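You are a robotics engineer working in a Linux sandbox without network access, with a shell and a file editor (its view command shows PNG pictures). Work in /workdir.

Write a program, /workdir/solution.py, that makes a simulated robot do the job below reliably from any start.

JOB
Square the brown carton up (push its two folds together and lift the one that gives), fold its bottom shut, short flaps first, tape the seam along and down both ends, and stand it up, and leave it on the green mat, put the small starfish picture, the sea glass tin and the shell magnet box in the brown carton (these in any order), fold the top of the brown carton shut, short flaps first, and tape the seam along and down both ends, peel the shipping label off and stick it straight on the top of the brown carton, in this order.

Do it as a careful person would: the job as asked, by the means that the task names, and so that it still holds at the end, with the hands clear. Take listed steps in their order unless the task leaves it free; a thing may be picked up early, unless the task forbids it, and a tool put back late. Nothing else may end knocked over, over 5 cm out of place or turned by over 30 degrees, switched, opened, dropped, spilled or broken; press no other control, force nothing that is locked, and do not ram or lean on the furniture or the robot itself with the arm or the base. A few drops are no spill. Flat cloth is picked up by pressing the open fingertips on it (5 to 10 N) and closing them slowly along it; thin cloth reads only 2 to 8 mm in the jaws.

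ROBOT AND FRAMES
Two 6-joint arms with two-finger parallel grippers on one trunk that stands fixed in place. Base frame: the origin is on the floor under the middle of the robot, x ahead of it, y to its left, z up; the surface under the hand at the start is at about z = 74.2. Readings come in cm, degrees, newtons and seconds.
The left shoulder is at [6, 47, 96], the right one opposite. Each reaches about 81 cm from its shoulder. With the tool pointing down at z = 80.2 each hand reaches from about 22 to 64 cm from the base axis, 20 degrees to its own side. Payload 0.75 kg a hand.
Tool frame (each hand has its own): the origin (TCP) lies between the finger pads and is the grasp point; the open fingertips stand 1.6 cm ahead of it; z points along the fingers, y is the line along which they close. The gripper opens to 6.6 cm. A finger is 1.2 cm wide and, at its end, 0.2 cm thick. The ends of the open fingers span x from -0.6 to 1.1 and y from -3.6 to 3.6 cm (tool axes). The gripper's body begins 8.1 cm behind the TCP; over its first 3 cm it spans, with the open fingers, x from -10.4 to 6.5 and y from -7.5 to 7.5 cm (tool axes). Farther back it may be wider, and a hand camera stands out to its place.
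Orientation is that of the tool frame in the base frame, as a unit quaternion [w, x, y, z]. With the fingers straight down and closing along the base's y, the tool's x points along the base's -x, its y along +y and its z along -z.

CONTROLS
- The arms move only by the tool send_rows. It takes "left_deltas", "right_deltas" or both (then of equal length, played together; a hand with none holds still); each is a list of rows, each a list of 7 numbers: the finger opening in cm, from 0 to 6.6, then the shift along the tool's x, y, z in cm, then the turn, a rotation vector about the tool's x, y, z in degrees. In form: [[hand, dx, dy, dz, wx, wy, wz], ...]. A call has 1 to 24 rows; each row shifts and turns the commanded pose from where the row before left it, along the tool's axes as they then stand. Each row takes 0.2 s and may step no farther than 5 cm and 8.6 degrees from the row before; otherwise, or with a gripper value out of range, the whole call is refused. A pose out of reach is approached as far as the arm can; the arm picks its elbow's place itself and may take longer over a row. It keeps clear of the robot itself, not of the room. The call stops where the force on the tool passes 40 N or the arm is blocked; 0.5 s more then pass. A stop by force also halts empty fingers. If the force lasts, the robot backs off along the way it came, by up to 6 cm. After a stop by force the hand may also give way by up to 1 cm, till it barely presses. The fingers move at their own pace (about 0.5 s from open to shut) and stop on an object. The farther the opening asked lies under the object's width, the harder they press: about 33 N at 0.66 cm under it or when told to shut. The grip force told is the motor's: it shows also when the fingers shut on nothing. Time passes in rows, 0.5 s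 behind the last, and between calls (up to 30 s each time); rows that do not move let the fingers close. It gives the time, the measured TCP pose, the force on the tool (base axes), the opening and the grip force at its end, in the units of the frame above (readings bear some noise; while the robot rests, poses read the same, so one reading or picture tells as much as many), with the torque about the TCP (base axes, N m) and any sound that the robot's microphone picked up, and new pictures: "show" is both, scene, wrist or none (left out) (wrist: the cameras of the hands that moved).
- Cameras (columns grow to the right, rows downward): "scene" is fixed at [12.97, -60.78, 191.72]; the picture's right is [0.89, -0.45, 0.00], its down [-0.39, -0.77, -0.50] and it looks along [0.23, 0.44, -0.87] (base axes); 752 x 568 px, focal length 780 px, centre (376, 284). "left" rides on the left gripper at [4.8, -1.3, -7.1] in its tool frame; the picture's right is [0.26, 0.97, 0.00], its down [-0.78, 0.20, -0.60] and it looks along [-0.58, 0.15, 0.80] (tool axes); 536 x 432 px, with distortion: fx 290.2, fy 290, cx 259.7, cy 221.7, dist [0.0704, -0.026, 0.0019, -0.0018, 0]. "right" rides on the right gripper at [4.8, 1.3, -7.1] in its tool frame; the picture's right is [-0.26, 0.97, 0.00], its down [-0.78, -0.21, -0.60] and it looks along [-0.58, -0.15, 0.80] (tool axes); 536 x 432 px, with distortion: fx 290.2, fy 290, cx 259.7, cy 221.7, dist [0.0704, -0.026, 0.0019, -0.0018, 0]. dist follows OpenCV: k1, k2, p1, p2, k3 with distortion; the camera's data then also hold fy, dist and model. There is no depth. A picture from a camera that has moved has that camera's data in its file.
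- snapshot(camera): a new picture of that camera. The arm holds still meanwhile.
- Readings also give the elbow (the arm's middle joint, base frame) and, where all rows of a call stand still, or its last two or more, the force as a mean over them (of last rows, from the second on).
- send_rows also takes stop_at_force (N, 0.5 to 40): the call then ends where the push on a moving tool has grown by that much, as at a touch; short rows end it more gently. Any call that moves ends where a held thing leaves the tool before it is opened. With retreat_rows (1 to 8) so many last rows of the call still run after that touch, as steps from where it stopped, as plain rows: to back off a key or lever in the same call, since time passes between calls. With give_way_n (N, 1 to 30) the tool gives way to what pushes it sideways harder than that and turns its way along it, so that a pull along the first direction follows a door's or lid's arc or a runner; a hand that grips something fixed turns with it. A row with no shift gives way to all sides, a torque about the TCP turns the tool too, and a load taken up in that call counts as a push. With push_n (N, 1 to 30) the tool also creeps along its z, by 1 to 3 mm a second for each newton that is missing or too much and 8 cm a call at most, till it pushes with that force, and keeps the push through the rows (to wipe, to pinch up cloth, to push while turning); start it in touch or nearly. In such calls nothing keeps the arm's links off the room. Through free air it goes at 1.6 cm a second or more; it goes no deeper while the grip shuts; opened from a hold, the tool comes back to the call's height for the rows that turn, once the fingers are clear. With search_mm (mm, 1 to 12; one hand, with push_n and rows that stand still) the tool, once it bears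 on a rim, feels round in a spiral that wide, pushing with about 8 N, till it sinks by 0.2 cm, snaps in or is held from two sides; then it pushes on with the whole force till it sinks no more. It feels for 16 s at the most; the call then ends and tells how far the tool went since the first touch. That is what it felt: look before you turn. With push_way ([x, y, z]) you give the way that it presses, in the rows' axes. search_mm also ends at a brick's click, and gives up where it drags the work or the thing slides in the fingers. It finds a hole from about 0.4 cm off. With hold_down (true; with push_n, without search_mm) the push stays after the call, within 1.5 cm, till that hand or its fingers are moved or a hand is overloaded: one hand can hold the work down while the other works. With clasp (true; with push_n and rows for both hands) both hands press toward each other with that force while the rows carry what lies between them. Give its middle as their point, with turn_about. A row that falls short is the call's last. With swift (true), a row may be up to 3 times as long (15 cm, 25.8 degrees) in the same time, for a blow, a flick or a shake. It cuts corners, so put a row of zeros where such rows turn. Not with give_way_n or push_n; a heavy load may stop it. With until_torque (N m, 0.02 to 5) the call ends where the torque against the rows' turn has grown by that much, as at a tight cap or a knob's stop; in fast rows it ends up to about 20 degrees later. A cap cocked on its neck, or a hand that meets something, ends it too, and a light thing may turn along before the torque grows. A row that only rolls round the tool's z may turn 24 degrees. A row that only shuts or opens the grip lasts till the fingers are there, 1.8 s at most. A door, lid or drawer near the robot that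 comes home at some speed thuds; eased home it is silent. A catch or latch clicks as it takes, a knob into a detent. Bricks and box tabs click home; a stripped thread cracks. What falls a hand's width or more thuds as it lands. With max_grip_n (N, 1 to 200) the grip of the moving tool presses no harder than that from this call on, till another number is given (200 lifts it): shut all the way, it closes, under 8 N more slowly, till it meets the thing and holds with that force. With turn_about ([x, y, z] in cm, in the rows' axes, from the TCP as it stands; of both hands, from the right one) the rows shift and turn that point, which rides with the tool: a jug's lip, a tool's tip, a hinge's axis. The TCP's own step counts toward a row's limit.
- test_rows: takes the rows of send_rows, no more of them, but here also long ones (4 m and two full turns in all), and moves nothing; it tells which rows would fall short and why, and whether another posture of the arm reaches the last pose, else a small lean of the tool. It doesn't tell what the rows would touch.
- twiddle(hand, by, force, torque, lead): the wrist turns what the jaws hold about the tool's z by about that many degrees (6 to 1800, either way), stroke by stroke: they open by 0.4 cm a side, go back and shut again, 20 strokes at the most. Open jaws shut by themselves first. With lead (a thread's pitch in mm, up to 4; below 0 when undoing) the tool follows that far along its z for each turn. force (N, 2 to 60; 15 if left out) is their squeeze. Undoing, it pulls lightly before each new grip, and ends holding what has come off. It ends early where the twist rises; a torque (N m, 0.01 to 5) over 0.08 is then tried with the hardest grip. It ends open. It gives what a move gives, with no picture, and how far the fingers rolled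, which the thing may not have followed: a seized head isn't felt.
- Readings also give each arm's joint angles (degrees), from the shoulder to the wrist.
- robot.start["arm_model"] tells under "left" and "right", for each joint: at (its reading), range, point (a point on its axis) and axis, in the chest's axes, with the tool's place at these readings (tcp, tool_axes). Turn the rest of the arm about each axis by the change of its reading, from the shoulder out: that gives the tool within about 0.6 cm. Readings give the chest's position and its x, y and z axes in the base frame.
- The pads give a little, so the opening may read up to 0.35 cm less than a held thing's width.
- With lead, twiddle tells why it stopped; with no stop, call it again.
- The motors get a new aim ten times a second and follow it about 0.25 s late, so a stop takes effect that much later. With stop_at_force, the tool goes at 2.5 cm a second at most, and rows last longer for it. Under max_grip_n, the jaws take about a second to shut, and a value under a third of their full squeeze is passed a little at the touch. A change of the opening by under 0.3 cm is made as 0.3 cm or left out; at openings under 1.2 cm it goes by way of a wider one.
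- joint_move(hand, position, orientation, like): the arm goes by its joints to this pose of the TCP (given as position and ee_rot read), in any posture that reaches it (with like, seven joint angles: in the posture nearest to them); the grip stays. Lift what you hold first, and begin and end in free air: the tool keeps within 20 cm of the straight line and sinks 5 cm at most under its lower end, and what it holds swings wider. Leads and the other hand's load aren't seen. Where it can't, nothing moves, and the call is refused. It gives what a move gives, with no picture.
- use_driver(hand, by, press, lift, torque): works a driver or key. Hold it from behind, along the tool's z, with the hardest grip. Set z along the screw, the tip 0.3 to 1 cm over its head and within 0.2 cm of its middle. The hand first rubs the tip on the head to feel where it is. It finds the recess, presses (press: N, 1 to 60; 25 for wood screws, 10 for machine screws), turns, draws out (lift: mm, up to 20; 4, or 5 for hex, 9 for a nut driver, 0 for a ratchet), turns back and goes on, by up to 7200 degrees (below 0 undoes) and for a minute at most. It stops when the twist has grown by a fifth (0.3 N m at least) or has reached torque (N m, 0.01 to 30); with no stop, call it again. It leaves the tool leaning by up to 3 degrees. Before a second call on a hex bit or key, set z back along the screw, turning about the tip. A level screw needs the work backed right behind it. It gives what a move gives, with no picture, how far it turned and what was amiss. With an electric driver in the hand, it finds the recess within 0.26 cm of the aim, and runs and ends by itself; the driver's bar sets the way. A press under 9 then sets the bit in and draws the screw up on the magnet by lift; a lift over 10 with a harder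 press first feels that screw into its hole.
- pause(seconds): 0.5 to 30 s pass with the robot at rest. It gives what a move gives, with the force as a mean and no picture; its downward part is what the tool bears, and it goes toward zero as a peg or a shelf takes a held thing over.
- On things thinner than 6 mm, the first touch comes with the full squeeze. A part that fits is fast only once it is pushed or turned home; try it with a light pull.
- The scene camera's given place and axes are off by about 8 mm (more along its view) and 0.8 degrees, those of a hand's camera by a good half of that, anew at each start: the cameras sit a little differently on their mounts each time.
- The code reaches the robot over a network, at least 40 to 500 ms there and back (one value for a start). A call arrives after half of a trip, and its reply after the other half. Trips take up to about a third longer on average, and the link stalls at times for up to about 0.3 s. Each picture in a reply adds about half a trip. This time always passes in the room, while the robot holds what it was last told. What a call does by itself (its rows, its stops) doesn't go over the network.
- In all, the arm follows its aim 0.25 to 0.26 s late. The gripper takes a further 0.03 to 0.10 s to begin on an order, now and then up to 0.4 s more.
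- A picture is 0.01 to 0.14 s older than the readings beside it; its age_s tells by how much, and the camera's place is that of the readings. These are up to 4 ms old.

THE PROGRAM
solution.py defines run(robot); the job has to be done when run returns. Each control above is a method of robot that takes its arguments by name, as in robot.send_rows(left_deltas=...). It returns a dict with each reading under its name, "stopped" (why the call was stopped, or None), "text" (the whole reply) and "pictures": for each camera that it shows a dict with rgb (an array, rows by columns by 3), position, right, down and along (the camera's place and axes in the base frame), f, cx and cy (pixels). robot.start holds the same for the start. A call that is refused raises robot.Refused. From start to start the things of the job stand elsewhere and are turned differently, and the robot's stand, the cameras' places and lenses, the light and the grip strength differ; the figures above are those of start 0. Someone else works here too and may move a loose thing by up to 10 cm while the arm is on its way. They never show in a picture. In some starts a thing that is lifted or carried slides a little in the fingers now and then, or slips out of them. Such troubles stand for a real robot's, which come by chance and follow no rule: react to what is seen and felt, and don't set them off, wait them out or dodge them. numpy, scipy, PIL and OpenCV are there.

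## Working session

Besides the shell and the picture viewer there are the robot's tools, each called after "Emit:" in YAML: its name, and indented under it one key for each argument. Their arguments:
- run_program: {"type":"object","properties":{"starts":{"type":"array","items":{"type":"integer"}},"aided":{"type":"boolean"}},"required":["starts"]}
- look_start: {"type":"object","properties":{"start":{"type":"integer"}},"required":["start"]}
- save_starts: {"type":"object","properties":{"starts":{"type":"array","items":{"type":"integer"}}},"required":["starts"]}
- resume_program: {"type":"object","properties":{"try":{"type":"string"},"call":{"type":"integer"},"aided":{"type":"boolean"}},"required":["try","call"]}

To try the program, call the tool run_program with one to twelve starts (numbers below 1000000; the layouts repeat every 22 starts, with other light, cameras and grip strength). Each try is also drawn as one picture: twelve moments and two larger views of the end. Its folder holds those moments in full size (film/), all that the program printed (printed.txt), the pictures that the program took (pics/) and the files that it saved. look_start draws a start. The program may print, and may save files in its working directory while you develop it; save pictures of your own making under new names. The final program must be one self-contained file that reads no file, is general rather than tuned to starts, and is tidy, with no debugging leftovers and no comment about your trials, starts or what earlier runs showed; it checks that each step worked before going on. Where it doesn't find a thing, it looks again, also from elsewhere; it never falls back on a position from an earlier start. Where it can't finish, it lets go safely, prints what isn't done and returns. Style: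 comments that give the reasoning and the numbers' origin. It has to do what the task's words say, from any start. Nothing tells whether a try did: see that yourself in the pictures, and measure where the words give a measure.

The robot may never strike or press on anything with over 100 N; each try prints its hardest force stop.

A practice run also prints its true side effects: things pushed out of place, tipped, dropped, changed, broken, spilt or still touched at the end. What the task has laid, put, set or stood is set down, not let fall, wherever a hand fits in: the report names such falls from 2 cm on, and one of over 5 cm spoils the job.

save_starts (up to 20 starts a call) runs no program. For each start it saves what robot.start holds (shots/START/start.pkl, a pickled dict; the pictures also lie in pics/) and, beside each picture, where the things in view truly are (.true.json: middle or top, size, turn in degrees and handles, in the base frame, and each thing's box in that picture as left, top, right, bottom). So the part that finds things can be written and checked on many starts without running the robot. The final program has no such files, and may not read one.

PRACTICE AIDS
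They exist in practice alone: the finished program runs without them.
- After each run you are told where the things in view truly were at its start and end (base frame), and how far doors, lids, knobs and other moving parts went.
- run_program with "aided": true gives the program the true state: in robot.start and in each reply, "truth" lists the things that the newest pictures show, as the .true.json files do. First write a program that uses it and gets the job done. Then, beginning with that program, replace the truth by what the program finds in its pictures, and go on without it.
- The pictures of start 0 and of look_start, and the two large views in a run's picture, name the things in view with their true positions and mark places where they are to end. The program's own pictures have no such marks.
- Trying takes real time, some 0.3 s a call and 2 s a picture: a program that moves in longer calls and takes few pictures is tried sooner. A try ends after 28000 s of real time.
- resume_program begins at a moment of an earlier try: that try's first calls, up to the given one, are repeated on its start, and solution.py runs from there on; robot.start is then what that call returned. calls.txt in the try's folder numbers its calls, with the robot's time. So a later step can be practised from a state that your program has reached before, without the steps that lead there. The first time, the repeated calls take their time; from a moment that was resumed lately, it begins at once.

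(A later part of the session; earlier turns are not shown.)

```bash
cd /workdir; cat src/a_geom.py src/b_arm.py
```

```text
import functools

import cv2
import numpy as np
from scipy.spatial.transform import Rotation

# ----------------------------------------------------------------------------
# Geometry.  Lengths are in cm, angles in degrees, poses are 4 x 4 matrices.
# ----------------------------------------------------------------------------
X, Y, Z = np.eye(3)
SIGNS = np.array([(a, b, c) for a in (-1, 1) for b in (-1, 1) for c in (-1, 1)])
inv = np.linalg.inv
norm = np.linalg.norm


class Trouble(Exception):
    """A step did not work."""


class Shortfall(Trouble):
    """An arm did not get where it was sent."""


class Slipped(Trouble):
    """A hand has lost what it held."""


def vec(*a):
    return np.array(a, float)


def unit(v):
    return np.asarray(v, float) / norm(v)


def cos(deg):
    return np.cos(np.radians(deg))


def sin(deg):
    return np.sin(np.radians(deg))


def wrap(deg, period=360):
    return (deg + period / 2) % period - period / 2


def heading(v):
    return np.degrees(np.arctan2(v[1], v[0]))


def rot(axis, deg):
    return rot_exp(unit(axis) * deg)


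def rot_exp(w):
    return cv2.Rodrigues(np.radians(np.asarray(w, float)))[0]


def rot_log(R):
    return np.degrees(Rotation.from_matrix(R).as_rotvec())


def axes(z, x=None, y=None):
    """The rotation with this z axis and with x (or y) as near to the given one as can be."""
    z = unit(z)
    x = unit(np.cross(y, z)) if x is None else unit(x - z * (x @ z))
    return np.column_stack([x, np.cross(z, x), z])


def pose(p=(0, 0, 0), R=np.eye(3)):
    M = np.eye(4)
    M[:3, :3], M[:3, 3] = R, p
    return M


def place(M, p):
    return np.asarray(p, float) @ M[:3, :3].T + M[:3, 3]


def level_pose(x, y, turn, z=0.0):
    return pose((x, y, z), rot(Z, turn))


def block(M, half):
    return place(M, SIGNS * half)


def shifted(M, d):
    return pose(M[:3, 3] + d, M[:3, :3])


def blend(A, B, t):
    return pose(A[:3, 3] * (1 - t) + B[:3, 3] * t, A[:3, :3] @ rot_exp(rot_log(A[:3, :3].T @ B[:3, :3]) * t))


def steps_between(A, B, step, turn):
    far, angle = norm(A[:3, 3] - B[:3, 3]), norm(rot_log(A[:3, :3].T @ B[:3, :3]))
    return int(max(1, np.ceil(far / step), np.ceil(angle / turn)))


def densify(paths, step, turn):
    """Fill in poses along paths of equal length, which stay in time with each other."""
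    out = [[] for _ in paths]
    for i in range(len(paths[0]) - 1):
        n = max(steps_between(p[i], p[i + 1], step, turn) for p in paths)
        for o, p in zip(out, paths):
            o += [blend(p[i], p[i + 1], k / n) for k in range(1, n + 1)]
    return out


def solve(misses, start, scale, rounds=8):
    """Gauss-Newton: the numbers that make the misses least, where misses far over scale count little."""
    p = vec(*start)
    for _ in range(rounds):
        now = misses(p)
        slopes = np.array([(misses(p + d) - now) / 1e-5 for d in 1e-5 * np.eye(len(p))])
        weighted = slopes / (1 + (now / scale) ** 2)
        p = p - np.linalg.solve(weighted @ slopes.T + 1e-9 * np.eye(len(p)), weighted @ now)
    return p


# ----------------------------------------------------------------------------
# The arms: kinematics, collision model and a planner for moves in free air.
# Link lengths and ranges are those of robot.start["arm_model"].
# ----------------------------------------------------------------------------
TABLE = 74.0
LINKS = (((0, 0, 0), Z), ((0, 0, 0), Y), ((6, 0, 30), Y), ((0, 0, 20), Z), ((0, 0, 10), Y), ((0, 0, 10.5), Z))
LOW, HIGH = vec(-175, -104, 2, -175, -105, -175), vec(175, 70, 178, 175, 126, 175)
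SLACK = -2.5  # a path may pass a limit by so many degrees; the hand then stays up to 2 cm off it
SWEEP = vec(1, 1, 0.8, 0.35, 0.4, 0.25)  # about the cm that the hand sweeps for a degree of each joint
GIVE = vec(0.33, 0.2, 0.22, 0.6, 0.3, 2.5)  # degrees that each joint yields to a N m (lag against torque read)
TIP = vec(0.25, 0, 1.6)  # middle of the fingertips, tool frame
PLINTH = (pose((-10, 0, 70)), vec(26, 70, 14))  # the robot's own platform


PARK = vec(-60, -15, 125, 0, 55, 0)  # beside the table, out of the scene camera's way


def tip_at(p, R):
    return pose(p - R @ TIP, R)


def pointing(toward, tilt, x):
    """Tool axes with the fingers tipped from straight down toward a level direction, and the camera's side at x."""
    return axes(toward * sin(tilt) - Z * cos(tilt), x=x)


class Arm:
    def __init__(self, name):
        self.name = name
        self.side = 1 if name == "left" else -1
        self.shoulder = vec(6, 47 * self.side, 96)
        self.signs = vec(-1, 1, 1, -1, 1, -1) if name == "left" else np.ones(6)
        self.camera = pose((4.8, -1.26 * self.side, -7.14),
                           axes((-0.577, 0.153 * self.side, 0.802), x=vec(0.256 * self.side, 0.967, 0)))
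        self.adjust(np.zeros(16))
        self.q = self.q_read = self.read = self.motors = self.told = self.sent = self.force = None
        self.width = self.grip = 6.6
        self.lean, self.trim = np.zeros(6), np.zeros(6)  # see command()
        self.push = np.zeros(3)  # force to exert, base axes
        self.carry()

    def carry(self, least=-1.0, balls=(), weight=0.0, balance=TIP, point=TIP):
        """Say what the hand holds (tool frame): the opening under which it is lost, its shape as balls
        (x, y, z, radius), its weight and where that acts, and the point that works on other things.
        """
        self.least, self.load = least, np.reshape(balls, (-1, 4))
        self.weight, self.balance, self.point = weight, balance, point

    def adjust(self, errors):
        """Take on the calibration: what the joints' zeros, the shoulder and the camera's seat are off by."""
        self.zero = errors[:6]
        self.base = pose(self.shoulder + errors[6:9], rot_exp((*errors[9:11], 0)))
        self.mount = pose(errors[11:14], rot_exp((*errors[14:], 0))) @ self.camera

    def take_reading(self, reply):
        w, x, y, z = reply[self.name + "_ee_rot"]
        self.told = pose(reply[self.name + "_position"], Rotation.from_quat([x, y, z, w]).as_matrix())
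        self.motors = np.delete(np.array(reply[self.name + "_joint angles"], float), 2)  # the third never turns
        self.q_read = self.motors + self.zero
        self.read = self.fk(self.q_read)
        self.force = np.array(reply[self.name + "_wrist_force"], float)
        self.width = reply[self.name + "_gripper_width"]

    @property
    def aim(self):
        return self.fk(self.q)

    def frames(self, Q):
        """Origins and axes of the six joints and of the tool, for each row of joint angles."""
        A = np.radians(np.atleast_2d(Q) * self.signs)
        p, R, out = np.tile(self.base[:3, 3], (len(A), 1)), np.tile(self.base[:3, :3], (len(A), 1, 1)), []
        for k, (offset, axis) in enumerate(LINKS):
            p = p + R @ vec(*offset)
            R = R @ Rotation.from_rotvec(A[:, k:k + 1] * axis).as_matrix()
            out.append((p, R))
        return out + [(p + 9.5 * R[:, :, 2], R)]

    def fk(self, q):
        p, R = self.frames(q)[-1]
        return pose(p[0], R[0])

    def ik(self, M):
        """Both elbow-up solutions (wrist flipped or not), and the reach that is left over."""
        M = inv(self.base) @ M
        w = M[:3, 3] - 20 * M[:3, 2]
        upper, fore, kink = np.hypot(6, 30), 30.0, heading((30, 6))
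        d = np.clip(norm(w), 5, upper + fore - 1e-3)
        waist = heading(w)
        bend = np.degrees(np.arccos((d * d - upper ** 2 - fore ** 2) / (2 * upper * fore)))
        lift = np.degrees(np.arccos((d * d + upper ** 2 - fore ** 2) / (2 * upper * d)))
        shoulder, elbow = heading((w[2], norm(w[:2]))) - lift - kink, bend + kink
        W = (rot(Z, waist) @ rot(Y, shoulder + elbow)).T @ M[:3, :3]
        a, b, c = heading(W[:2, 2]), np.degrees(np.arccos(np.clip(W[2, 2], -1, 1))), heading((-W[2, 0], W[2, 1]))
        wrists = ((a, b, c), (wrap(a + 180), -b, wrap(c + 180)))
        return [vec(waist, shoulder, elbow, *t) * self.signs for t in wrists], upper + fore - norm(w)

    def lag(self):
        """How far the working point is short of its aim."""
        return place(self.aim, self.point) - place(self.read, self.point)

    def reaching(self, point):
        """The easiest pose with the fingertips at a point: tipped away from the shoulder, short of a straight wrist."""
        away = (point - self.shoulder) * (1, 1, 0)
        return tip_at(point, pointing(unit(away), np.interp(norm(away), (32, 54), (3, 25)), -away))

    def follow(self, q, path):
        """Joint angles along the path, from q on, and their least margin to a limit in degrees."""
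        Q, margin = [], np.inf
        for M in path:
            options, spare = self.ik(M)
            q = min((q + wrap(s - q) for s in options), key=lambda s: np.abs(s - q).sum())
            margin = min(margin, (q - self.zero - LOW).min(), (HIGH - q + self.zero).min(), 5 * spare)
            Q.append(q)
        return np.clip(Q, LOW + self.zero + 1, HIGH + self.zero - 1), margin

    def leads_into(self, path):
        """Whether the hand is at the start of a path, in a posture that keeps all of it in range."""
        near = steps_between(self.aim, path[0], 3, 12) == 1
        return near and self.follow(self.q, densify([[self.aim] + path], 1, 3)[0])[1] >= SLACK

    def posture(self, path):
        """Joint angles along a path in the wrist posture that keeps all of it in range, and their margin."""
        dense = [path[0]] + densify([path], 3, 6)[0]
        options = [self.follow(q, dense) for q in self.ik(path[0])[0]]
        return max(options, key=lambda o: 100 * min(o[1], 8) - np.abs((o[0][0] - self.q) * SWEEP).sum())

    def room(self, path, boxes):
        """The least room in cm to obstacles, to joint limits and to a straight wrist; the fingers may touch the table."""
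        Q, margin = self.posture(path)
        return min(margin / 4, np.abs(Q[:, 4]).min() / 7, self.clearance(Q, boxes, fingers=False).min())

    def roomiest(self, paths, boxes, enough):
        """The first path that has room enough, or else the one with the most."""
        rooms = []
        for path in paths:
            rooms.append(self.room(path, boxes))
            if rooms[-1] >= enough:
                break
        return paths[int(np.argmax(rooms))]

    def command(self, q):
        """The pose to send so that the joints come to rest at q.

        Each joint stays behind its command by its friction, on the side that it last moved to, and
        the shoulder also sags with the arm's weight.  The figures are a fit to the joint readings
        after free moves; uncorrected they come to 2 cm at full reach.  trim holds the remainder.
        """
        self.lean = np.clip(self.lean + (q - self.q) / 0.2, -1, 1)
        self.q = q
        f = self.frames(q)
        out = [(f[k][0][0] - self.shoulder) @ f[0][1][0, :, 0] for k in (2, 4, 6)]
        weight = vec(0.091, 0.1, 0.042) @ out  # N m at the shoulder, from elbow, wrist and tool
        friction = vec(0.12, 0.52 + 0.055 * weight, 0.36, 0.18, 0.2, 0.2)
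        sag = vec(0, 0.145 * weight - 0.45, 0.1, 0, 0, 0)
        at = f[6][0][0] + np.array([self.point, self.balance]) @ f[6][1][0].T
        forces = np.array([self.push, self.weight * Z])
        torque = [(R[0] @ axis) @ np.cross(at - p[0], forces).sum(0) / 100 for (p, R), (_, axis) in zip(f, LINKS)]
        motors = q - self.zero + self.lean * friction - sag + self.trim + GIVE * self.signs * torque
        return pose(self.shoulder) @ inv(self.base) @ self.fk(motors)

    def balls(self, Q):
        """Centres and radii of balls that cover fingers, gripper, cameras, load and links."""
        w = self.grip / 2
        hand = [(x, s * (w + y), z, r) for s in (-1, 1)
                for x, y, z, r in ((0.25, 0.2, 1, 0.7), (0, 0.7, -1.5, 1.2), (0, 1.3, -5, 2))]
        hand += [(0, y, -10.3, 2.6) for y in (-5, 0, 5)]
        hand += [(-7.6, 0, -10.6, 3.2), (-4, 0, -12, 2.5), (4.8, 0, -8.8, 2.4), (0, 0, -14.5, 3.6), (0, 0, -20, 4)]
        hand = np.vstack([hand, self.load])
        f = self.frames(Q)
        centres, radii = [f[6][0][:, None] + np.einsum("nij,kj->nki", f[6][1], hand[:, :3])], list(hand[:, 3])
        for a, b, shares, r in ((2, 4, (0, 0.2, 0.4, 0.6, 0.8), 4), (1, 2, (0.4, 0.7), 5)):
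            centres.append(np.stack([f[a][0] * (1 - t) + f[b][0] * t for t in shares], 1))
            radii += [r] * len(shares)
        return np.concatenate(centres, 1), np.array(radii)

    def shape(self):
        """Corners of convex parts that cover the arm as it stands: the two fingers first."""
        f = [pose(p[0], R[0]) for p, R in self.frames(self.q_read)]
        fingers = [np.vstack([block(f[6] @ pose((0.25, s * (self.width / 2 + 0.15), 1.5)), (1.0, 0.4, 0.3)),
                              block(f[6] @ pose((0, s * (self.width / 2 + 1.5), -6)), (2.8, 2.0, 0.1))]) for s in (-1, 1)]
        hand = [block(f[6] @ pose((x, 0, z)), half) for x, z, half in
                ((0, -9.5, (3.5, 8, 3.5)), (-2, -11.5, (9.5, 3.5, 4)), (0, -18, (4, 4.5, 6)))]
        return fingers + hand + [np.vstack([block(f[a], 4.5), block(f[b], 5.5)]) for a, b in ((4, 2), (2, 1))]

    def clearance(self, Q, boxes, other=None, fingers=True):
        """Free space round the arm for each row of joint angles; boxes are (pose, half sizes)."""
        P, r = self.balls(Q)
        free = (P[..., 2] - TABLE - r)[:, 0 if fingers else 6:].min(1)
        base = (pose(self.shoulder - Z * 6), vec(9, 9, 10))
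        for M, half in [PLINTH, base] + boxes:
            e = np.abs((P - M[:3, 3]) @ M[:3, :3]) - half
            gaps = norm(np.maximum(e, 0), axis=-1) + np.minimum(e.max(-1), 0) - r
            free = np.minimum(free, gaps[:, :-2 if M is base[0] else None].min(1))  # the upper arm sits on the base
        # From about 0.15 N m on, a load swivels between the fingers: that counts as an obstacle too.
        twist = np.cross(self.balance, self.frames(Q)[-1][1][:, 2])[:, 1] * self.weight
        free = np.minimum(free, 15 - np.abs(twist))
        if other:
            C, s = other.balls(other.q_read)
            free = np.minimum(free, (norm(P[:, :, None] - C[0], axis=-1) - r[:, None] - s).min((1, 2)) - 1.5)
        return free


def joint_line(corners, step):
    out = [corners[0][None]]
    for a, b in zip(corners, corners[1:]):
        out.append(np.linspace(a, b, int(np.abs((b - a) * SWEEP).sum() / step) + 2)[1:])
    return np.vstack(out)


def plan(start, goal, clearance, margin=3.0):
    """Corners of a short joint path that keeps the margin, except close to its two ends."""
    ends, rng = clearance(np.array([start, goal])), np.random.default_rng(0)

    def keeps_clear(Q):
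        allowed = [c - 0.3 + 0.12 * np.abs((Q - q) * SWEEP).sum(1) for c, q in zip(ends, (start, goal))]
        return clearance(Q) >= np.minimum(margin, np.minimum(*allowed))

    for spread in (0, 6, 12, 24, 48):  # up to two corners, ever farther from the straight line and mostly above it
        aside = rng.normal(size=(150 if spread else 1, 6)) / np.sqrt(SWEEP) - (0, 1, 0, 0, 0, 0)
        vias = np.clip(np.linspace(start, goal, len(aside)) + spread * aside, LOW + 8, HIGH - 8)
        nodes = np.vstack([start, goal, vias[keeps_clear(vias)]])
        is_free = functools.cache(lambda a, b: keeps_clear(joint_line(nodes[[a, b]], 3)).all())
        lengths = norm((nodes[:, None] - nodes) * SWEEP, axis=-1)
        lengths += 3 * (lengths > 0)  # what a corner costs
        for index in np.argsort(lengths[0][:, None] + lengths + lengths[1], axis=None):
            a, b = divmod(int(index), len(nodes))
            if is_free(0, a) and is_free(b, 1) and is_free(a, b):
                return list(nodes[list(dict.fromkeys((0, a, b, 1)))])
    raise Trouble("no free way for the arm")


class Mover:
    """Moves both arms to poses in the base frame."""

    def __init__(self, robot):
        self.robot = robot
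        self.left, self.right = self.arms = Arm("left"), Arm("right")
        self.heard = ""  # the sounds since a step last cleared this
        self.take(robot.start)
        for arm in self.arms:
            arm.q = arm.q_read

    def take(self, reply):
        self.reply = reply
        self.heard += "".join(line for line in reply.get("text", "").splitlines() if line.startswith("heard"))
        for arm in self.arms:
            arm.take_reading(reply)

    def other(self, arm):
        return self.left if arm is self.right else self.right

    def obstacles(self):
        return []

    def jump(self, arm, q):
        """Go straight to joint angles, by the joints.  False if the robot refuses that."""
        sent = arm.command(q)
        x, y, z, w = Rotation.from_matrix(sent[:3, :3]).as_quat().tolist()
        try:
            self.take(self.robot.joint_move(hand=arm.name, position=sent[:3, 3].tolist(), orientation=[w, x, y, z],
                                            like=np.insert(q - arm.zero, 2, 0).tolist()))
        except self.robot.Refused:
            return False
        arm.sent = sent
        return True

    def anchor(self, arm):
        """Rows are relative, so the commanded pose has to be known: a joint move in place sets it."""
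        arm.trim, arm.sent = np.zeros(6), arm.told
        self.jump(arm, arm.q_read)

    def play(self, tracks, push=None, **options):
        """Play joint paths of equal length, {arm: rows of joint angles}; push ramps to {arm: force}."""
        arms, done, count = list(tracks), 0, len(next(iter(tracks.values())))
        ramps = {arm: np.linspace(arm.push, force, count + 1)[1:] for arm, force in (push or {}).items()}
        while done < count:
            rows, index = {arm: [] for arm in arms}, []
            for k in range(done, count):
                if len(index) > 21:  # a call takes 24 rows, and a step may have to be split in three
                    break
                for arm, ramp in ramps.items():
                    arm.push = ramp[k]
                split = densify([[arm.sent, arm.command(tracks[arm][k])] for arm in arms], 4.9, 8.4)
                for arm, poses in zip(arms, split):
                    for M in poses:
                        D, arm.sent = inv(arm.sent) @ M, M
                        rows[arm].append([float(arm.grip), *D[:3, 3].tolist(), *rot_log(D[:3, :3]).tolist()])
                index += [k] * len(split[0])
            self.take(self.robot.send_rows(**{arm.name + "_deltas": rows[arm] for arm in arms}, **options))
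            done, stopped = index[-1] + 1, self.reply["stopped"]
            if stopped:  # that makes the measured pose the commanded one, also for a hand that was holding still
                for arm in self.arms:
                    arm.q, arm.sent = arm.q_read if arm in arms else arm.q, arm.told
                holding = {arm: arm.push for arm in self.arms if arm not in arms and arm.push.any()}
                if holding and "held thing left" in stopped:
                    self.press(holding)
            for arm in arms:
                if arm.width < arm.least:
                    arm.carry()
                    arm.push = 0 * Z
                    raise Slipped("the %s hand lost its hold" % arm.name)
            if stopped:
                if "held thing left" not in stopped:
                    raise (Shortfall if "blocked" in stopped else Trouble)("the arm was stopped: " + stopped)
                # That stop also comes when card slides out from between open fingers, which does no harm.
                done = int(np.argmin(sum(np.abs((tracks[arm][:done] - arm.q) * SWEEP).sum(1) for arm in arms))) + 1
                done = min(max(done, index[0] + 1), count - 1) if index[0] < count - 1 else count
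            elif "out of reach" in self.reply["text"]:
                goals = {arm: tracks[arm][done - 1] for arm in arms}
                for arm in arms:
                    self.anchor(arm)
                if any(steps_between(arm.read, arm.fk(q), 3, 12) > 1 or np.abs(arm.q - q).max() > 45 for arm, q in goals.items()):
                    raise Shortfall("a pose was out of reach")
                for arm, q in goals.items():
                    arm.q = q

    def go(self, paths, step=2.0, turn=6.0, **options):
        """Straight moves through {arm: pose or list of poses}; step and turn are those of one row."""
        lists = [[arm.aim] + (p if isinstance(p, list) else [p]) for arm, p in paths.items()]
        tracks = {}
        for arm, path in zip(paths, densify(lists, step, turn)):
            tracks[arm], margin = arm.follow(arm.q, path)
            if margin < SLACK:
                raise Trouble("the path is out of the %s arm's range" % arm.name)
        self.play(tracks, **options)

    def nudge(self, arm, d, step=1.0):
        self.go({arm: shifted(arm.aim, d)}, step)

    def settle(self, *arms, within=0.2):
        """In free air: take out what the readings show to be left of the lag."""
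        for _ in range(3):
            off = [arm for arm in arms if norm(arm.read[:3, 3] - arm.aim[:3, 3]) > within]
            if not off:
                break
            for arm in off:
                miss = arm.q - arm.q_read
                arm.trim = np.clip(arm.trim + miss, -3, 3)
                arm.lean = np.clip(arm.lean + miss / 0.4, -1, 1)
            self.play({arm: [arm.q] * 2 for arm in off})

    def press(self, forces, rows=5, **options):
        self.play({arm: np.array([arm.q] * rows) for arm in forces}, forces, **options)

    def feel(self, arm, way, reach):
        """Step along a way till the hand falls behind, and leave the aim at the touch.  False if nothing is there.

        The forces read are mostly friction; 5 mm of lag are about 2 N.
        """
        first, lags = arm.aim, []
        for gone in np.arange(0.8, reach, 0.35):
            self.go({arm: shifted(first, way * gone)}, 0.2)
            lags.append(arm.lag() @ way)
            if lags[-1] > min(lags[-4:]) + 0.5:
                arm.q = arm.follow(arm.q, [shifted(first, way * (gone - lags[-1] + min(lags[-4:])))])[0][0]
                return True
        return False

    def creep(self, arm, goal):
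        """Go to a pose in short steps, each worth about 10 N if it meets something.  False if it does."""
        way = unit(goal[:3, 3] - arm.aim[:3, 3])
        for M in densify([[arm.aim, goal]], 0.6, 3)[0]:
            self.go({arm: M})
            if arm.lag() @ way > 0.7:
                arm.q = arm.q_read
                return False
        return True

    def let_up(self, *arms):
        """End a push before the hands move on, or they would drag what they pressed."""
        self.go({arm: shifted(arm.aim, -0.8 * unit(arm.push)) for arm in arms}, 0.3, push={arm: 0 * Z for arm in arms})

    def set_grip(self, width, *arms, **options):
        for arm in arms:
            arm.grip = width
        self.play({arm: np.array([arm.q] * 3) for arm in arms}, **options)

    def travel(self, arm, goal, then=(), grip=None):
        """Go round all obstacles to joint angles, or to a pose in a posture that suits the poses to come."""
        if goal.ndim == 2:
            (goal, *_), margin = arm.posture([goal] + list(then))
            if margin < SLACK:
                raise Trouble("the path is out of the %s arm's range" % arm.name)
        arm.grip, arm.trim, boxes = arm.grip if grip is None else grip, arm.trim / 2, self.obstacles()
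        for last_try in (False, False, True):
            corners = plan(arm.q, goal, lambda Q: arm.clearance(Q, boxes, self.other(arm)))
            try:
                return self.trace(arm, corners)
            except Shortfall:
                if last_try:
                    raise

    def trace(self, arm, corners):
        """Follow straight lines between joint angles."""
        rows, step = [], 2 if arm.weight > 2 else 3.5  # far out, the shoulder cannot lift a load fast
        for leg in zip(corners, corners[1:]):
            Q = joint_line(leg, 0.6)
            p, R = arm.frames(Q)[-1]
            straight, last = np.nonzero(np.abs(Q[:, 4]) < 12)[0], 0
            for k in range(1, len(Q)):
                if len(straight) and k == straight[0] + 1:  # rows cannot steer a wrist that is nearly straight
                    self.play({arm: rows + [Q[k - 1]]})
                    rows, last = [], straight[-1] if self.jump(arm, Q[straight[-1]]) else k - 1
                if k > last and (k == len(Q) - 1 or np.trace(R[last].T @ R[k + 1]) < 1 + 2 * cos(7.3)
                                 or norm(p[k + 1] - p[last]) > step or np.abs(Q[k + 1] - Q[last]).max() > 9):
                    rows, last = rows + [Q[k]], k
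        self.play({arm: rows or [corners[-1]]})

    def approach(self, paths, grip):
        """Bring the hands to the first poses of {arm: path}."""
        for arm, path in paths.items():
            self.travel(arm, path[0], path[1:], grip)
        self.settle(*paths)

    def park(self, *arms):
        for arm in arms:
            if np.abs(arm.q - PARK).max() > 5:
                self.travel(arm, PARK)
```

```bash
cd /workdir; cat src/c_view.py src/d_things.py src/e_calib.py
```

```text
# ----------------------------------------------------------------------------
# Pictures: colour maps, and the fit of a painted model to them.
# ----------------------------------------------------------------------------
def ramp(value, low, high):
    return np.clip((value - low) / (high - low), 0, 1)


def tones(log):
    """Log colour as brightness, at half weight because shadows change it, and two ratios that they do not."""
    return log.mean(-1) / 2, log[..., 0] - log[..., 1], log[..., 2] - log[..., 1]


class View:
    """A picture, straightened to that of a pinhole camera, and the camera's pose."""

    def __init__(self, picture):
        f = picture["f"]
        self.K = np.array([[f, 0, picture["cx"]], [0, picture.get("fy", f), picture["cy"]], [0, 0, 1]])
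        self.rgb = cv2.undistort(np.ascontiguousarray(picture["rgb"]), self.K, vec(*picture.get("dist", [0] * 5)))
        self.pose = pose(picture["position"], axes(picture["along"], x=vec(*picture["right"])))
        self.clear = cv2.erode(np.float32(self.rgb.max(2) > 0), np.ones((7, 7)), borderValue=0)
        log = np.log(cv2.GaussianBlur(self.rgb.astype(np.float32), (0, 0), 0.7) + 8)
        self.shade, self.redness, self.blueness = _, red, blue = tones(log)
        # The cameras' colour casts move the ratios by under 0.1.
        self.card = ramp(red - blue, 0.2, 0.4)  # carton 0.55, tape 1.0, table and paper under 0.2
        self.paper = 1 - self.card
        self.orange = ramp(red - blue, 0.7, 0.9)
        self.blue = ramp(blue - red, 0.3, 0.5) * ramp(blue, 0.1, 0.18)  # the gun's hub and handle
        green = ramp(-red - blue, 0.2, 0.45) * ramp(-blue, 0.02, 0.07)
        self.green = cv2.morphologyEx(green, cv2.MORPH_CLOSE, np.ones((5, 5)))  # across the mat's grid lines
        self.mat = np.maximum(self.green, self.card / 2)  # under the carton there may or may not be mat

    def hide(self, shapes):
        """Leave out what these parts of the robot may cover, except where it has a thing's colour."""
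        coloured = np.maximum.reduce([self.card, self.green, self.blue]) > 0.5
        self.clear *= (self.paint([(corners, 1) for corners in shapes]) == 0) | coloured

    def pixels(self, points):
        c = place(inv(self.pose), points) @ self.K.T
        return c[..., :2] / np.maximum(c[..., 2:], 0.1)

    def at_level(self, pixels, z):
        pixels = np.asarray(pixels, float)
        rays = np.concatenate([pixels, np.ones_like(pixels[..., :1])], -1) @ (self.pose[:3, :3] @ inv(self.K)).T
        return self.pose[:3, 3] + rays * (z - self.pose[2, 3]) / np.minimum(rays[..., 2:], -1e-3)

    def sample(self, image, points, border=cv2.BORDER_CONSTANT):
        uv = self.pixels(points).astype(np.float32).reshape(-1, points.shape[-2], 2)
        out = cv2.remap(image, uv[..., 0], uv[..., 1], cv2.INTER_LINEAR, borderMode=border)
        return out.reshape(points.shape[:-1] + image.shape[2:])

    def outline(self, corners):
        """The convex outline in pixels of a set of corners, without what lies behind the camera."""
        depth = (corners - self.pose[:3, 3]) @ self.pose[:3, 2] - 3
        if depth.min() < 0:
            i, k = np.nonzero((depth[:, None] > 0) & (depth < 0))
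            cuts = corners[i] + (corners[k] - corners[i]) * (depth[i] / (depth[i] - depth[k]))[:, None]
            corners = np.vstack([corners[depth > 0], cuts])
        return cv2.convexHull(self.pixels(corners).astype(np.float32))[:, 0] if len(corners) else np.zeros((1, 2))

    def paint(self, parts, corner=(0, 0), size=None, scale=1.0):
        """The number of the last of the parts, (corners, number), that covers each pixel of a window."""
        image = np.zeros(size or self.clear.shape, np.uint8)
        for corners, number in parts:
            points = (self.outline(corners) + 0.5 - corner) * scale - 0.5
            cv2.fillPoly(image, [np.round(points * 16).astype(np.int32)], number, shift=4)
        return image

    def search(self, kind, centre, reach, turns, cell, hidden=False):
        """Correlate a thing's pattern with the picture seen from above: the best (x, y, turn) and its score."""
        image = np.dstack([getattr(self, name) for name in kind.maps])
        shown = (self.clear > 0) & np.logical_not(hidden)
        image = np.where(shown[..., None], image, np.median(image[shown], 0)).astype(np.float32)
        pattern, corner = kind.pattern(cell)
        spare, best = int(reach / cell), (None, -np.inf)
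        xs, ys = (corner[k] + cell * np.arange(-spare, pattern.shape[1 - k] + spare) for k in (0, 1))
        spots = np.stack(np.meshgrid(xs, ys, [kind.level]), -1)[:, :, 0]
        for turn in turns:
            M = level_pose(*centre[:2], turn)
            seen = cv2.GaussianBlur(self.sample(image, place(M, spots), cv2.BORDER_REPLICATE), (0, 0), 0.2 / cell)
            gain = cv2.matchTemplate(seen, pattern, cv2.TM_CCOEFF) / ((pattern - pattern.mean((0, 1))) ** 2).sum()
            likeness = cv2.matchTemplate(seen, pattern, cv2.TM_CCOEFF_NORMED) ** 2 + 1e-6
            score = 2 * gain * likeness / (likeness + gain ** 2)  # 1 only for the same pattern at the same contrast
            row, column = np.unravel_index(score.argmax(), score.shape)
            if score.max() > best[1]:
                best = vec(*place(M, cell * vec(column - spare, row - spare, 0))[:2], turn), score.max()
        return best

    def find(self, kind, centre, reach, hidden):
        """The pose of a thing within reach of centre, or None if it is not there or not fully in the picture."""
        rough, _ = self.search(kind, centre, reach, kind.turns, 0.4, hidden)
        fine, self.score = self.search(kind, rough, 1.2, rough[2] + np.arange(-7, 7.1, 1), 0.1, hidden)
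        corners = np.vstack([corners for corners, _ in kind.at(level_pose(*fine))])
        if self.score < 0.6 or self.sample(self.clear, corners[None]).mean() < 0.7:
            return None
        return level_pose(*fine)

    def match(self, maps, parts_of, start, spread, levels=(8, 4, 2, 1)):
        """Fit the numbers of a model, known to about spread, so that its parts 1, 2... cover maps 1, 2...

        Gauss-Newton on blurred pictures, from coarse to fine.  Returns the numbers and the share of
        the model's visible area that agrees with the picture.
        """
        p, spread, shape = vec(*start), vec(*spread), np.array(self.clear.shape[::-1])

        def corners(p):
            return np.clip(self.pixels(np.vstack([c for c, _ in parts_of(p)])), -shape, 2 * shape)

        for level in levels:
            at = corners(p)
            low = np.clip(at.min(0) - 5 * level - 3, 0, shape - 8).astype(int)
            size = np.maximum((np.minimum(at.max(0) + 5 * level + 3, shape) - low) // level, 1).astype(int)
            window = np.s_[low[1]:low[1] + size[1] * level, low[0]:low[0] + size[0] * level]

            def shrink(image):
                return cv2.GaussianBlur(cv2.resize(image, tuple(size), interpolation=cv2.INTER_AREA), (0, 0), 1)

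            def painted(p):
                image = self.paint(parts_of(p), low, (3 * size[1], 3 * size[0]), 3 / level)
                return np.array([shrink(np.float32(image == k + 1)) for k in range(len(maps))])

            care = shrink(self.clear[window])
            seen = np.array([shrink((m * self.clear)[window]) for m in maps]) / np.maximum(care, 0.05)
            nudges = [d / 100 for d in np.diag(spread)]
            nudges = [d * min(100, level / max(norm(corners(p + d) - at, axis=1).mean(), 1e-6)) / 2 for d in nudges]
            for _ in range(8):
                model = painted(p)
                slopes = np.array([((painted(p + d) - painted(p - d)) * care).ravel() / (2 * d.sum()) for d in nudges])
                weight = 0.5 * level ** 2  # at full size this trusts each 15 px of outline to 0.7 px
                step = np.linalg.solve(weight * slopes @ slopes.T + np.diag(spread ** -2),
                                       weight * slopes @ ((seen - model) * care).ravel() + (start - p) / spread ** 2)
                p = p + step
                if (np.abs(step) < 0.2 * np.sum(nudges, 0)).all():
                    break
        self.misfit = float((np.abs(seen - model) * care).sum() * level ** 2)
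        return p, float((np.minimum(seen, model) * care).sum() / max((model * care).sum(), 20))


# ----------------------------------------------------------------------------
# The things of the job, as measured in pictures of them.
# ----------------------------------------------------------------------------
MAT = 74.2  # height of the mat's top
HALF_LONG, HALF_SHORT, HALF_WALL, FLAP, CARD = 11.0, 7.5, 4.8, 7.45, 0.35


def slab(xs, ys, zs):
    return np.array([(x, y, z) for x in xs for y in ys for z in np.atleast_1d(zs)], float)


def drum(x, y, radius, zs):
    return np.array([(x + radius * cos(a), y + radius * sin(a), z) for a in range(0, 360, 15) for z in np.atleast_1d(zs)])


def box(xs, ys, top, M=np.eye(4)):
    """An obstacle that stands on the table: its pose and half sizes."""
    low, high = vec(xs[0], ys[0], TABLE), vec(xs[1], ys[1], top)
    return M @ pose((low + high) / 2), (high - low) / 2


class Kind:
    """A thing's looks: convex parts, each with the values that it has in the named maps of a View.

    Its frame lies on the floor, so z is the height that a part has while the thing is on the table.
    Without maps the values are colours, for a light in which the table reads 150.
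    """

    def __init__(self, name, level, parts, boxes=(), maps=None, turns=range(0, 360, 10)):
        self.name, self.level, self.parts, self.boxes, self.turns = name, level, parts, boxes, turns
        self.maps = maps or ("shade", "redness", "blueness")
        self.values = [v if maps else tones(np.log(vec(*v) / 150)) for _, v in parts]

    def at(self, M):
        return [(place(M, corners), int(np.argmax(v)) + 1) for corners, v in self.parts]

    def pattern(self, cell):
        """The thing from above with a rim of table round it, and the place of the first pixel."""
        corners = np.vstack([c[:, :2] for c, _ in self.parts])
        low, size = corners.min(0) - 0.8, np.round((np.ptp(corners, axis=0) + 1.6) / cell).astype(int) + 1
        image = np.zeros((4 * size[1], 4 * size[0], len(self.maps)), np.float32)
        for (c, _), value in zip(self.parts, self.values):
            outline = cv2.convexHull(np.float32((c[:, :2] - low) / cell * 4 + 1.5))
            cv2.fillPoly(image, [np.round(outline * 16).astype(np.int32)], [float(v) for v in value], shift=4)
        return cv2.GaussianBlur(cv2.resize(image, tuple(size), interpolation=cv2.INTER_AREA), (0, 0), 0.2 / cell), low


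WHITE = (205, 200, 198)
GREEN_MAT = Kind("green mat", MAT, [(slab((-15, 15), (-22, 22), MAT), [1])], maps=["mat"], turns=range(-30, 31, 3))
FLAT_CARTON = Kind("carton", 75, [(slab((-18.7, 18.7), (-12.3, 12.3), 75), [1])], maps=["card"], turns=range(-180, 0, 3))
TIN = Kind("sea glass tin", 77.6, [(drum(0, 0, 2.7, 77.6), WHITE), (drum(0, 0, 2.4, 77.6), (95, 160, 170))],
           [box((-2.7, 2.7), (-2.7, 2.7), 77.6)], turns=[0])
MAGNETS = Kind("shell magnet box", 77.2,
               [(slab((-4, 4), (-2.5, 2.5), 77.2), WHITE), (slab((-4, 4), (-2.5, -1), 77.2), (125, 168, 175)),
                (slab((-3.3, 3.3), (0.5, 1.3), 77.2), (150, 148, 148))], [box((-4, 4), (-2.5, 2.5), 77.2)])
PICTURE = Kind("starfish picture", 76.6,  # sky, sea, surf, sand, the starfish and a piece of glass
               [(slab((-5, 5), ys, 76.6), colour) for ys, colour in (((1.2, 2.6), (185, 198, 205)), (
                   (-0.7, 1.2), (140, 178, 190)), ((-1.8, -0.7), WHITE), ((-2.6, -1.8), (220, 200, 170)))]
               + [(place(level_pose(2.3, 0.1, a), slab((0, 2), (-0.5, 0.5), 76.6)), (205, 175, 140)) for a in range(10, 360, 72)]
               + [(drum(-2.8, -0.7, 0.9, 76.6), (135, 188, 165))],
               [box((-5, 5), (-2.6, 2.6), 77.2)])
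# x runs from the handle to the roll; the roll's axis is upright while the gun lies on the table.
GUN = Kind("tape gun", 79, [(slab((-15.35, -2.2), (-2.7, -0.7), (75.8, 77.9)), (1, 0)),
                            (drum(3.9, 0.8, 5.4, (74.6, 79.4)), (0, 1)), (drum(3.9, 0.8, 3.7, 79.6), (1, 0))],
           [box((-15.5, 0), (-3, -0.4), 78.2), box((6, 15.5), (-6.5, 2), 80)]
           + [box((-5.4, 5.4), (-2.7, 2.7), 80, level_pose(3.9, 0.8, a)) for a in (0, 60, 120)], maps=["blue", "orange"])
# The label on its feeder; its end with the bar code stands free from x = -5.7 to -2.2.
LABEL = Kind("shipping label", 81.5,
             [(slab((-2.2, 8), (-5.7, 5.7), 81.5), (65, 65, 78)), (slab((-5.7, 5.7), (-3.8, 3.8), 81.5), WHITE),
              (slab((-4.4, -2.3), (-2.9, 2.9), 81.5), (135, 133, 131)), (slab((-0.8, 0.3), (-3.1, 3.1), 81.5), (190, 150, 145))],
             [box((-2.4, 8.6), (-6, 6), 81.6), box((-5.7, 0), (-3.8, 3.8), 81.6)])
ITEMS = (PICTURE, MAGNETS, TIN)


class Carton:
    """The carton's state.  Its frame has x along the long walls and z toward the flaps that are worked on.

    It lies on a long wall (flat at skew 2, square at 90), or stands on its top flaps, or on its bottom.
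    flaps are the angles of the short (-x, +x) and the long flaps (-y, +y): 0 is straight, 90 is shut.
    """

    def __init__(self, stance, x, y, turn, skew=90, flaps=(0, 0, 0, 0)):
        self.stance, self.x, self.y, self.turn, self.skew, self.flaps = stance, x, y, turn, skew, tuple(flaps)

    def but(self, **changes):
        return Carton(**{**vars(self), **changes})

    def changed(self, p):
        """With x, y, turn, skew and perhaps the flaps changed by these amounts."""
        flaps = np.add(self.flaps, p[4:]) if len(p) > 4 else self.flaps
        return Carton(self.stance, self.x + p[0], self.y + p[1], self.turn + p[2], self.skew + p[3], flaps)

    def squared(self, skew):
        """Opened to this skew while its lower wall stays where it is."""
        return self.changed((*self.frame[:2, 0] * HALF_SHORT * (cos(skew) - cos(self.skew)), 0, skew - self.skew))

    @property
    def frame(self):
        if self.stance == "lying":
            return level_pose(self.x, self.y, self.turn, MAT + CARD + HALF_SHORT * sin(self.skew)) @ pose(R=rot(X, 90))
        foot = FLAP + 0.15 if self.stance == "on flaps" else CARD / 2
        return level_pose(self.x, self.y, self.turn, MAT + foot + HALF_WALL)

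    @property
    def rim(self):
        return self.frame @ pose(Z * HALF_WALL)

    @property
    def top(self):
        """On the shut flaps."""
        return self.frame @ pose(Z * (HALF_WALL + CARD / 2))

    def parts(self):
        across, frame, parts = vec(cos(self.skew), sin(self.skew), 0), self.frame, []
        sides = [(s * HALF_LONG * X, across * HALF_SHORT, s * np.cross(across, Z)) for s in (-1, 1)]
        sides += [(s * HALF_SHORT * across, X * HALF_LONG, s * Y) for s in (-1, 1)]
        for (middle, along, out), angle in zip(sides, self.flaps):
            spans = [(middle - Z * HALF_WALL, Z * 2 * HALF_WALL, out)]
            spans += [(middle + Z * HALF_WALL, (Z * cos(angle) - out * sin(angle)) * FLAP, out * cos(angle) + Z * sin(angle))]
            spans += [(middle - Z * HALF_WALL, -out * FLAP, -Z) if self.stance == "on bottom" else
                      (middle - Z * HALF_WALL, -Z * FLAP, out)]
            for foot, span, face in spans:
                corners = foot + out * CARD / 2 + (SIGNS + (0, 1, 0)) @ np.array([along, span / 2, face * CARD / 2])
                parts.append((place(frame, corners), 2))
        return parts

    def bounds(self):
        corners = place(inv(self.frame), np.vstack([c for c, _ in self.parts()]))
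        low, high = corners.min(0), corners.max(0)
        return self.frame @ pose((low + high) / 2), (high - low) / 2

    def boxes(self):
        """The carton as obstacles; flaps that are spread count by themselves, as a hand may go under them."""
        boxes = [self.but(flaps=np.maximum(self.flaps, 0)).bounds()]
        for angle, (corners, _) in zip(self.flaps, self.parts()[1::3]):
            edges = (corners[[4, 2, 1]] - corners[0]).T / 2
            if angle < -10:
                boxes.append((pose(corners.mean(0), edges / norm(edges, axis=0)), norm(edges, axis=0)))
        return boxes


# ----------------------------------------------------------------------------
# Calibration.  The hands lie degrees off their readings because the joints'
# zeros are off.  The mat's 2 cm grid shows where a hand's camera truly is, so a
# few pictures of it give those errors, and with them the hands' places to 1 mm.
# ----------------------------------------------------------------------------
ARM_DOUBT = vec(1, 0.5, 0.5, 2.5, 1.8, 2.5, 0.6, 0.3, 0.25, 0.3, 0.3, 0.4, 0.4, 0.25, 0.4, 0.4)  # for Arm.adjust
MAT_DOUBT = vec(2, 2, 1)


def read_grid(view, mat, carton):
    """Rays to the grid's lines, the axis across each line and its place on that axis; None if unclear."""
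    shade = cv2.GaussianBlur(np.log(view.rgb[..., 0].astype(np.float32) + 8), (0, 0), 0.8)
    green = cv2.morphologyEx(np.float32(view.green > 0.5), cv2.MORPH_CLOSE, np.ones((9, 9)))
    slope = cv2.Sobel(shade, -1, 1, 0) + 1j * cv2.Sobel(shade, -1, 0, 1)
    real, imaginary, total = (cv2.GaussianBlur(np.float32(a), (0, 0), 2)
                              for a in ((slope ** 2).real, (slope ** 2).imag, abs(slope) ** 2))
    on_line = (cv2.morphologyEx(shade, cv2.MORPH_TOPHAT, np.ones((7, 7))) > 0.2) & (np.hypot(real, imaginary) > 0.8 * total)
    row, column = np.nonzero(on_line & (cv2.erode(green, np.ones((7, 7))) > 0))
    if len(row) < 500:
        return None
    some = np.linspace(0, len(row) - 1, 1500).astype(int)
    row, column, each = row[some], column[some], np.arange(len(some))
    angle = np.arctan2(imaginary[row, column], real[row, column]) / 2
    rays = np.column_stack([column, row, np.ones(len(row))]) @ inv(view.K).T
    normals = np.cross(rays, np.column_stack([-np.sin(angle), np.cos(angle), 0 * angle]))
    normals /= norm(normals, axis=1)[:, None]

    # The lines' directions give the camera's turn, their spacing its height and their phase its place in a cell.
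    top = shifted(mat, MAT * Z)
    guess = inv(top) @ view.pose
    R = guess[:3, :3]
    for scale in (0.1, 0.03):
        across = 1 - np.abs(normals @ R.T)[:, :2].argmin(1)
        R = rot_exp(solve(lambda w: (normals @ (rot_exp(w) @ R).T)[each, 1 - across], np.zeros(3), scale)) @ R
    down = rays @ R.T
    offsets, heights = down[each, across] / -down[:, 2], guess[2, 3] + np.arange(-2.5, 2.5, 0.04)
    waves = np.array([[np.exp(1j * np.pi * h * offsets[across == k]).sum() for k in (0, 1)] for h in heights])
    best = np.abs(waves).sum(1).argmax()
    first = vec(*(guess[:2, 3] + wrap(-np.angle(waves[best]) / np.pi - guess[:2, 3], 2)), heights[best], 0, 0, 0)

    def camera(p):
        return pose(p[:3], rot_exp(p[3:]) @ R)

    def misses(p):
        at, pixel = on_grid(camera(p), rays, across)
        return wrap(at, 2) / pixel

    fit = solve(misses, first, 1.5, 15)
    good = np.abs(misses(fit)) < 2.5
    if good.mean() < 0.8 or min((across[good] == k).sum() for k in (0, 1)) < 150:
        return None

    # Which cell it is, the edges of mat and carton tell.
    parts, wrong = GREEN_MAT.at(mat) + carton.parts(), {}
    for cell in [(dx, dy, 0) for dx in range(-6, 7, 2) for dy in range(-6, 7, 2)]:
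        view.pose = top @ pose(cell) @ camera(fit)
        model = view.paint(parts)
        wrong[cell] = ((((model == 1) != (green > 0)) | (model == 2) & (view.card < 0.5)) * view.clear).sum()
    cell, second = sorted(wrong, key=wrong.get)[:2]
    if wrong[second] < wrong[cell] + 1200:
        return None
    at, _ = on_grid(pose(cell) @ camera(fit), rays, across)
    return rays[good][::4], across[good][::4], 2 * np.round(at[good][::4] / 2)


def on_grid(camera, rays, across):
    """Where rays meet the mat, on the given axes, and the size of a pixel there."""
    down = rays @ camera[:3, :3].T
    far = -camera[2, 3] / down[:, 2]
    return camera[across, 3] + far * down[np.arange(len(rays)), across], far / 290


def calibrate(arms, sightings, mat):
    """Adjust the arms to sightings, (arm, motors, *read_grid()); returns the mat's pose and those that fit."""
    def apply(p):
        for arm, errors in zip(arms, p[3:].reshape(2, -1)):
            arm.adjust(errors * ARM_DOUBT)
        x, y, turn = p[:3] * MAT_DOUBT
        return mat @ level_pose(x, y, turn)

    def misses(p, sightings):
        to_mat, out = inv(shifted(apply(p), MAT * Z)), []
        for arm, motors, rays, across, lines in sightings:
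            at, pixel = on_grid(to_mat @ arm.fk(motors + arm.zero) @ arm.mount, rays, across)
            out.append((at - lines) / pixel)
        return out

    def fit(sightings):
        # A picture's pixels share their errors, so each counts as uncertain by 4 px.
        p = solve(lambda p: np.concatenate([*misses(p, sightings), 4 * p]) / 4, np.zeros(35), 5, 5)
        return p @ p + 10 * max(np.abs(m).mean() for m in misses(p, sightings)) ** 2, p, sightings

    # A sound sighting adds under 10 to the fit's strain, one whose cell is miscounted 30 or more.
    strain, p, sightings = fit(sightings)
    while len(sightings) > 1:
        eased = min((fit(sightings[:k] + sightings[k + 1:]) for k in range(len(sightings))), key=lambda f: f[0])
        if eased[0] > strain - 15:
            break
        strain, p, sightings = eased
    return apply(p), sightings
```

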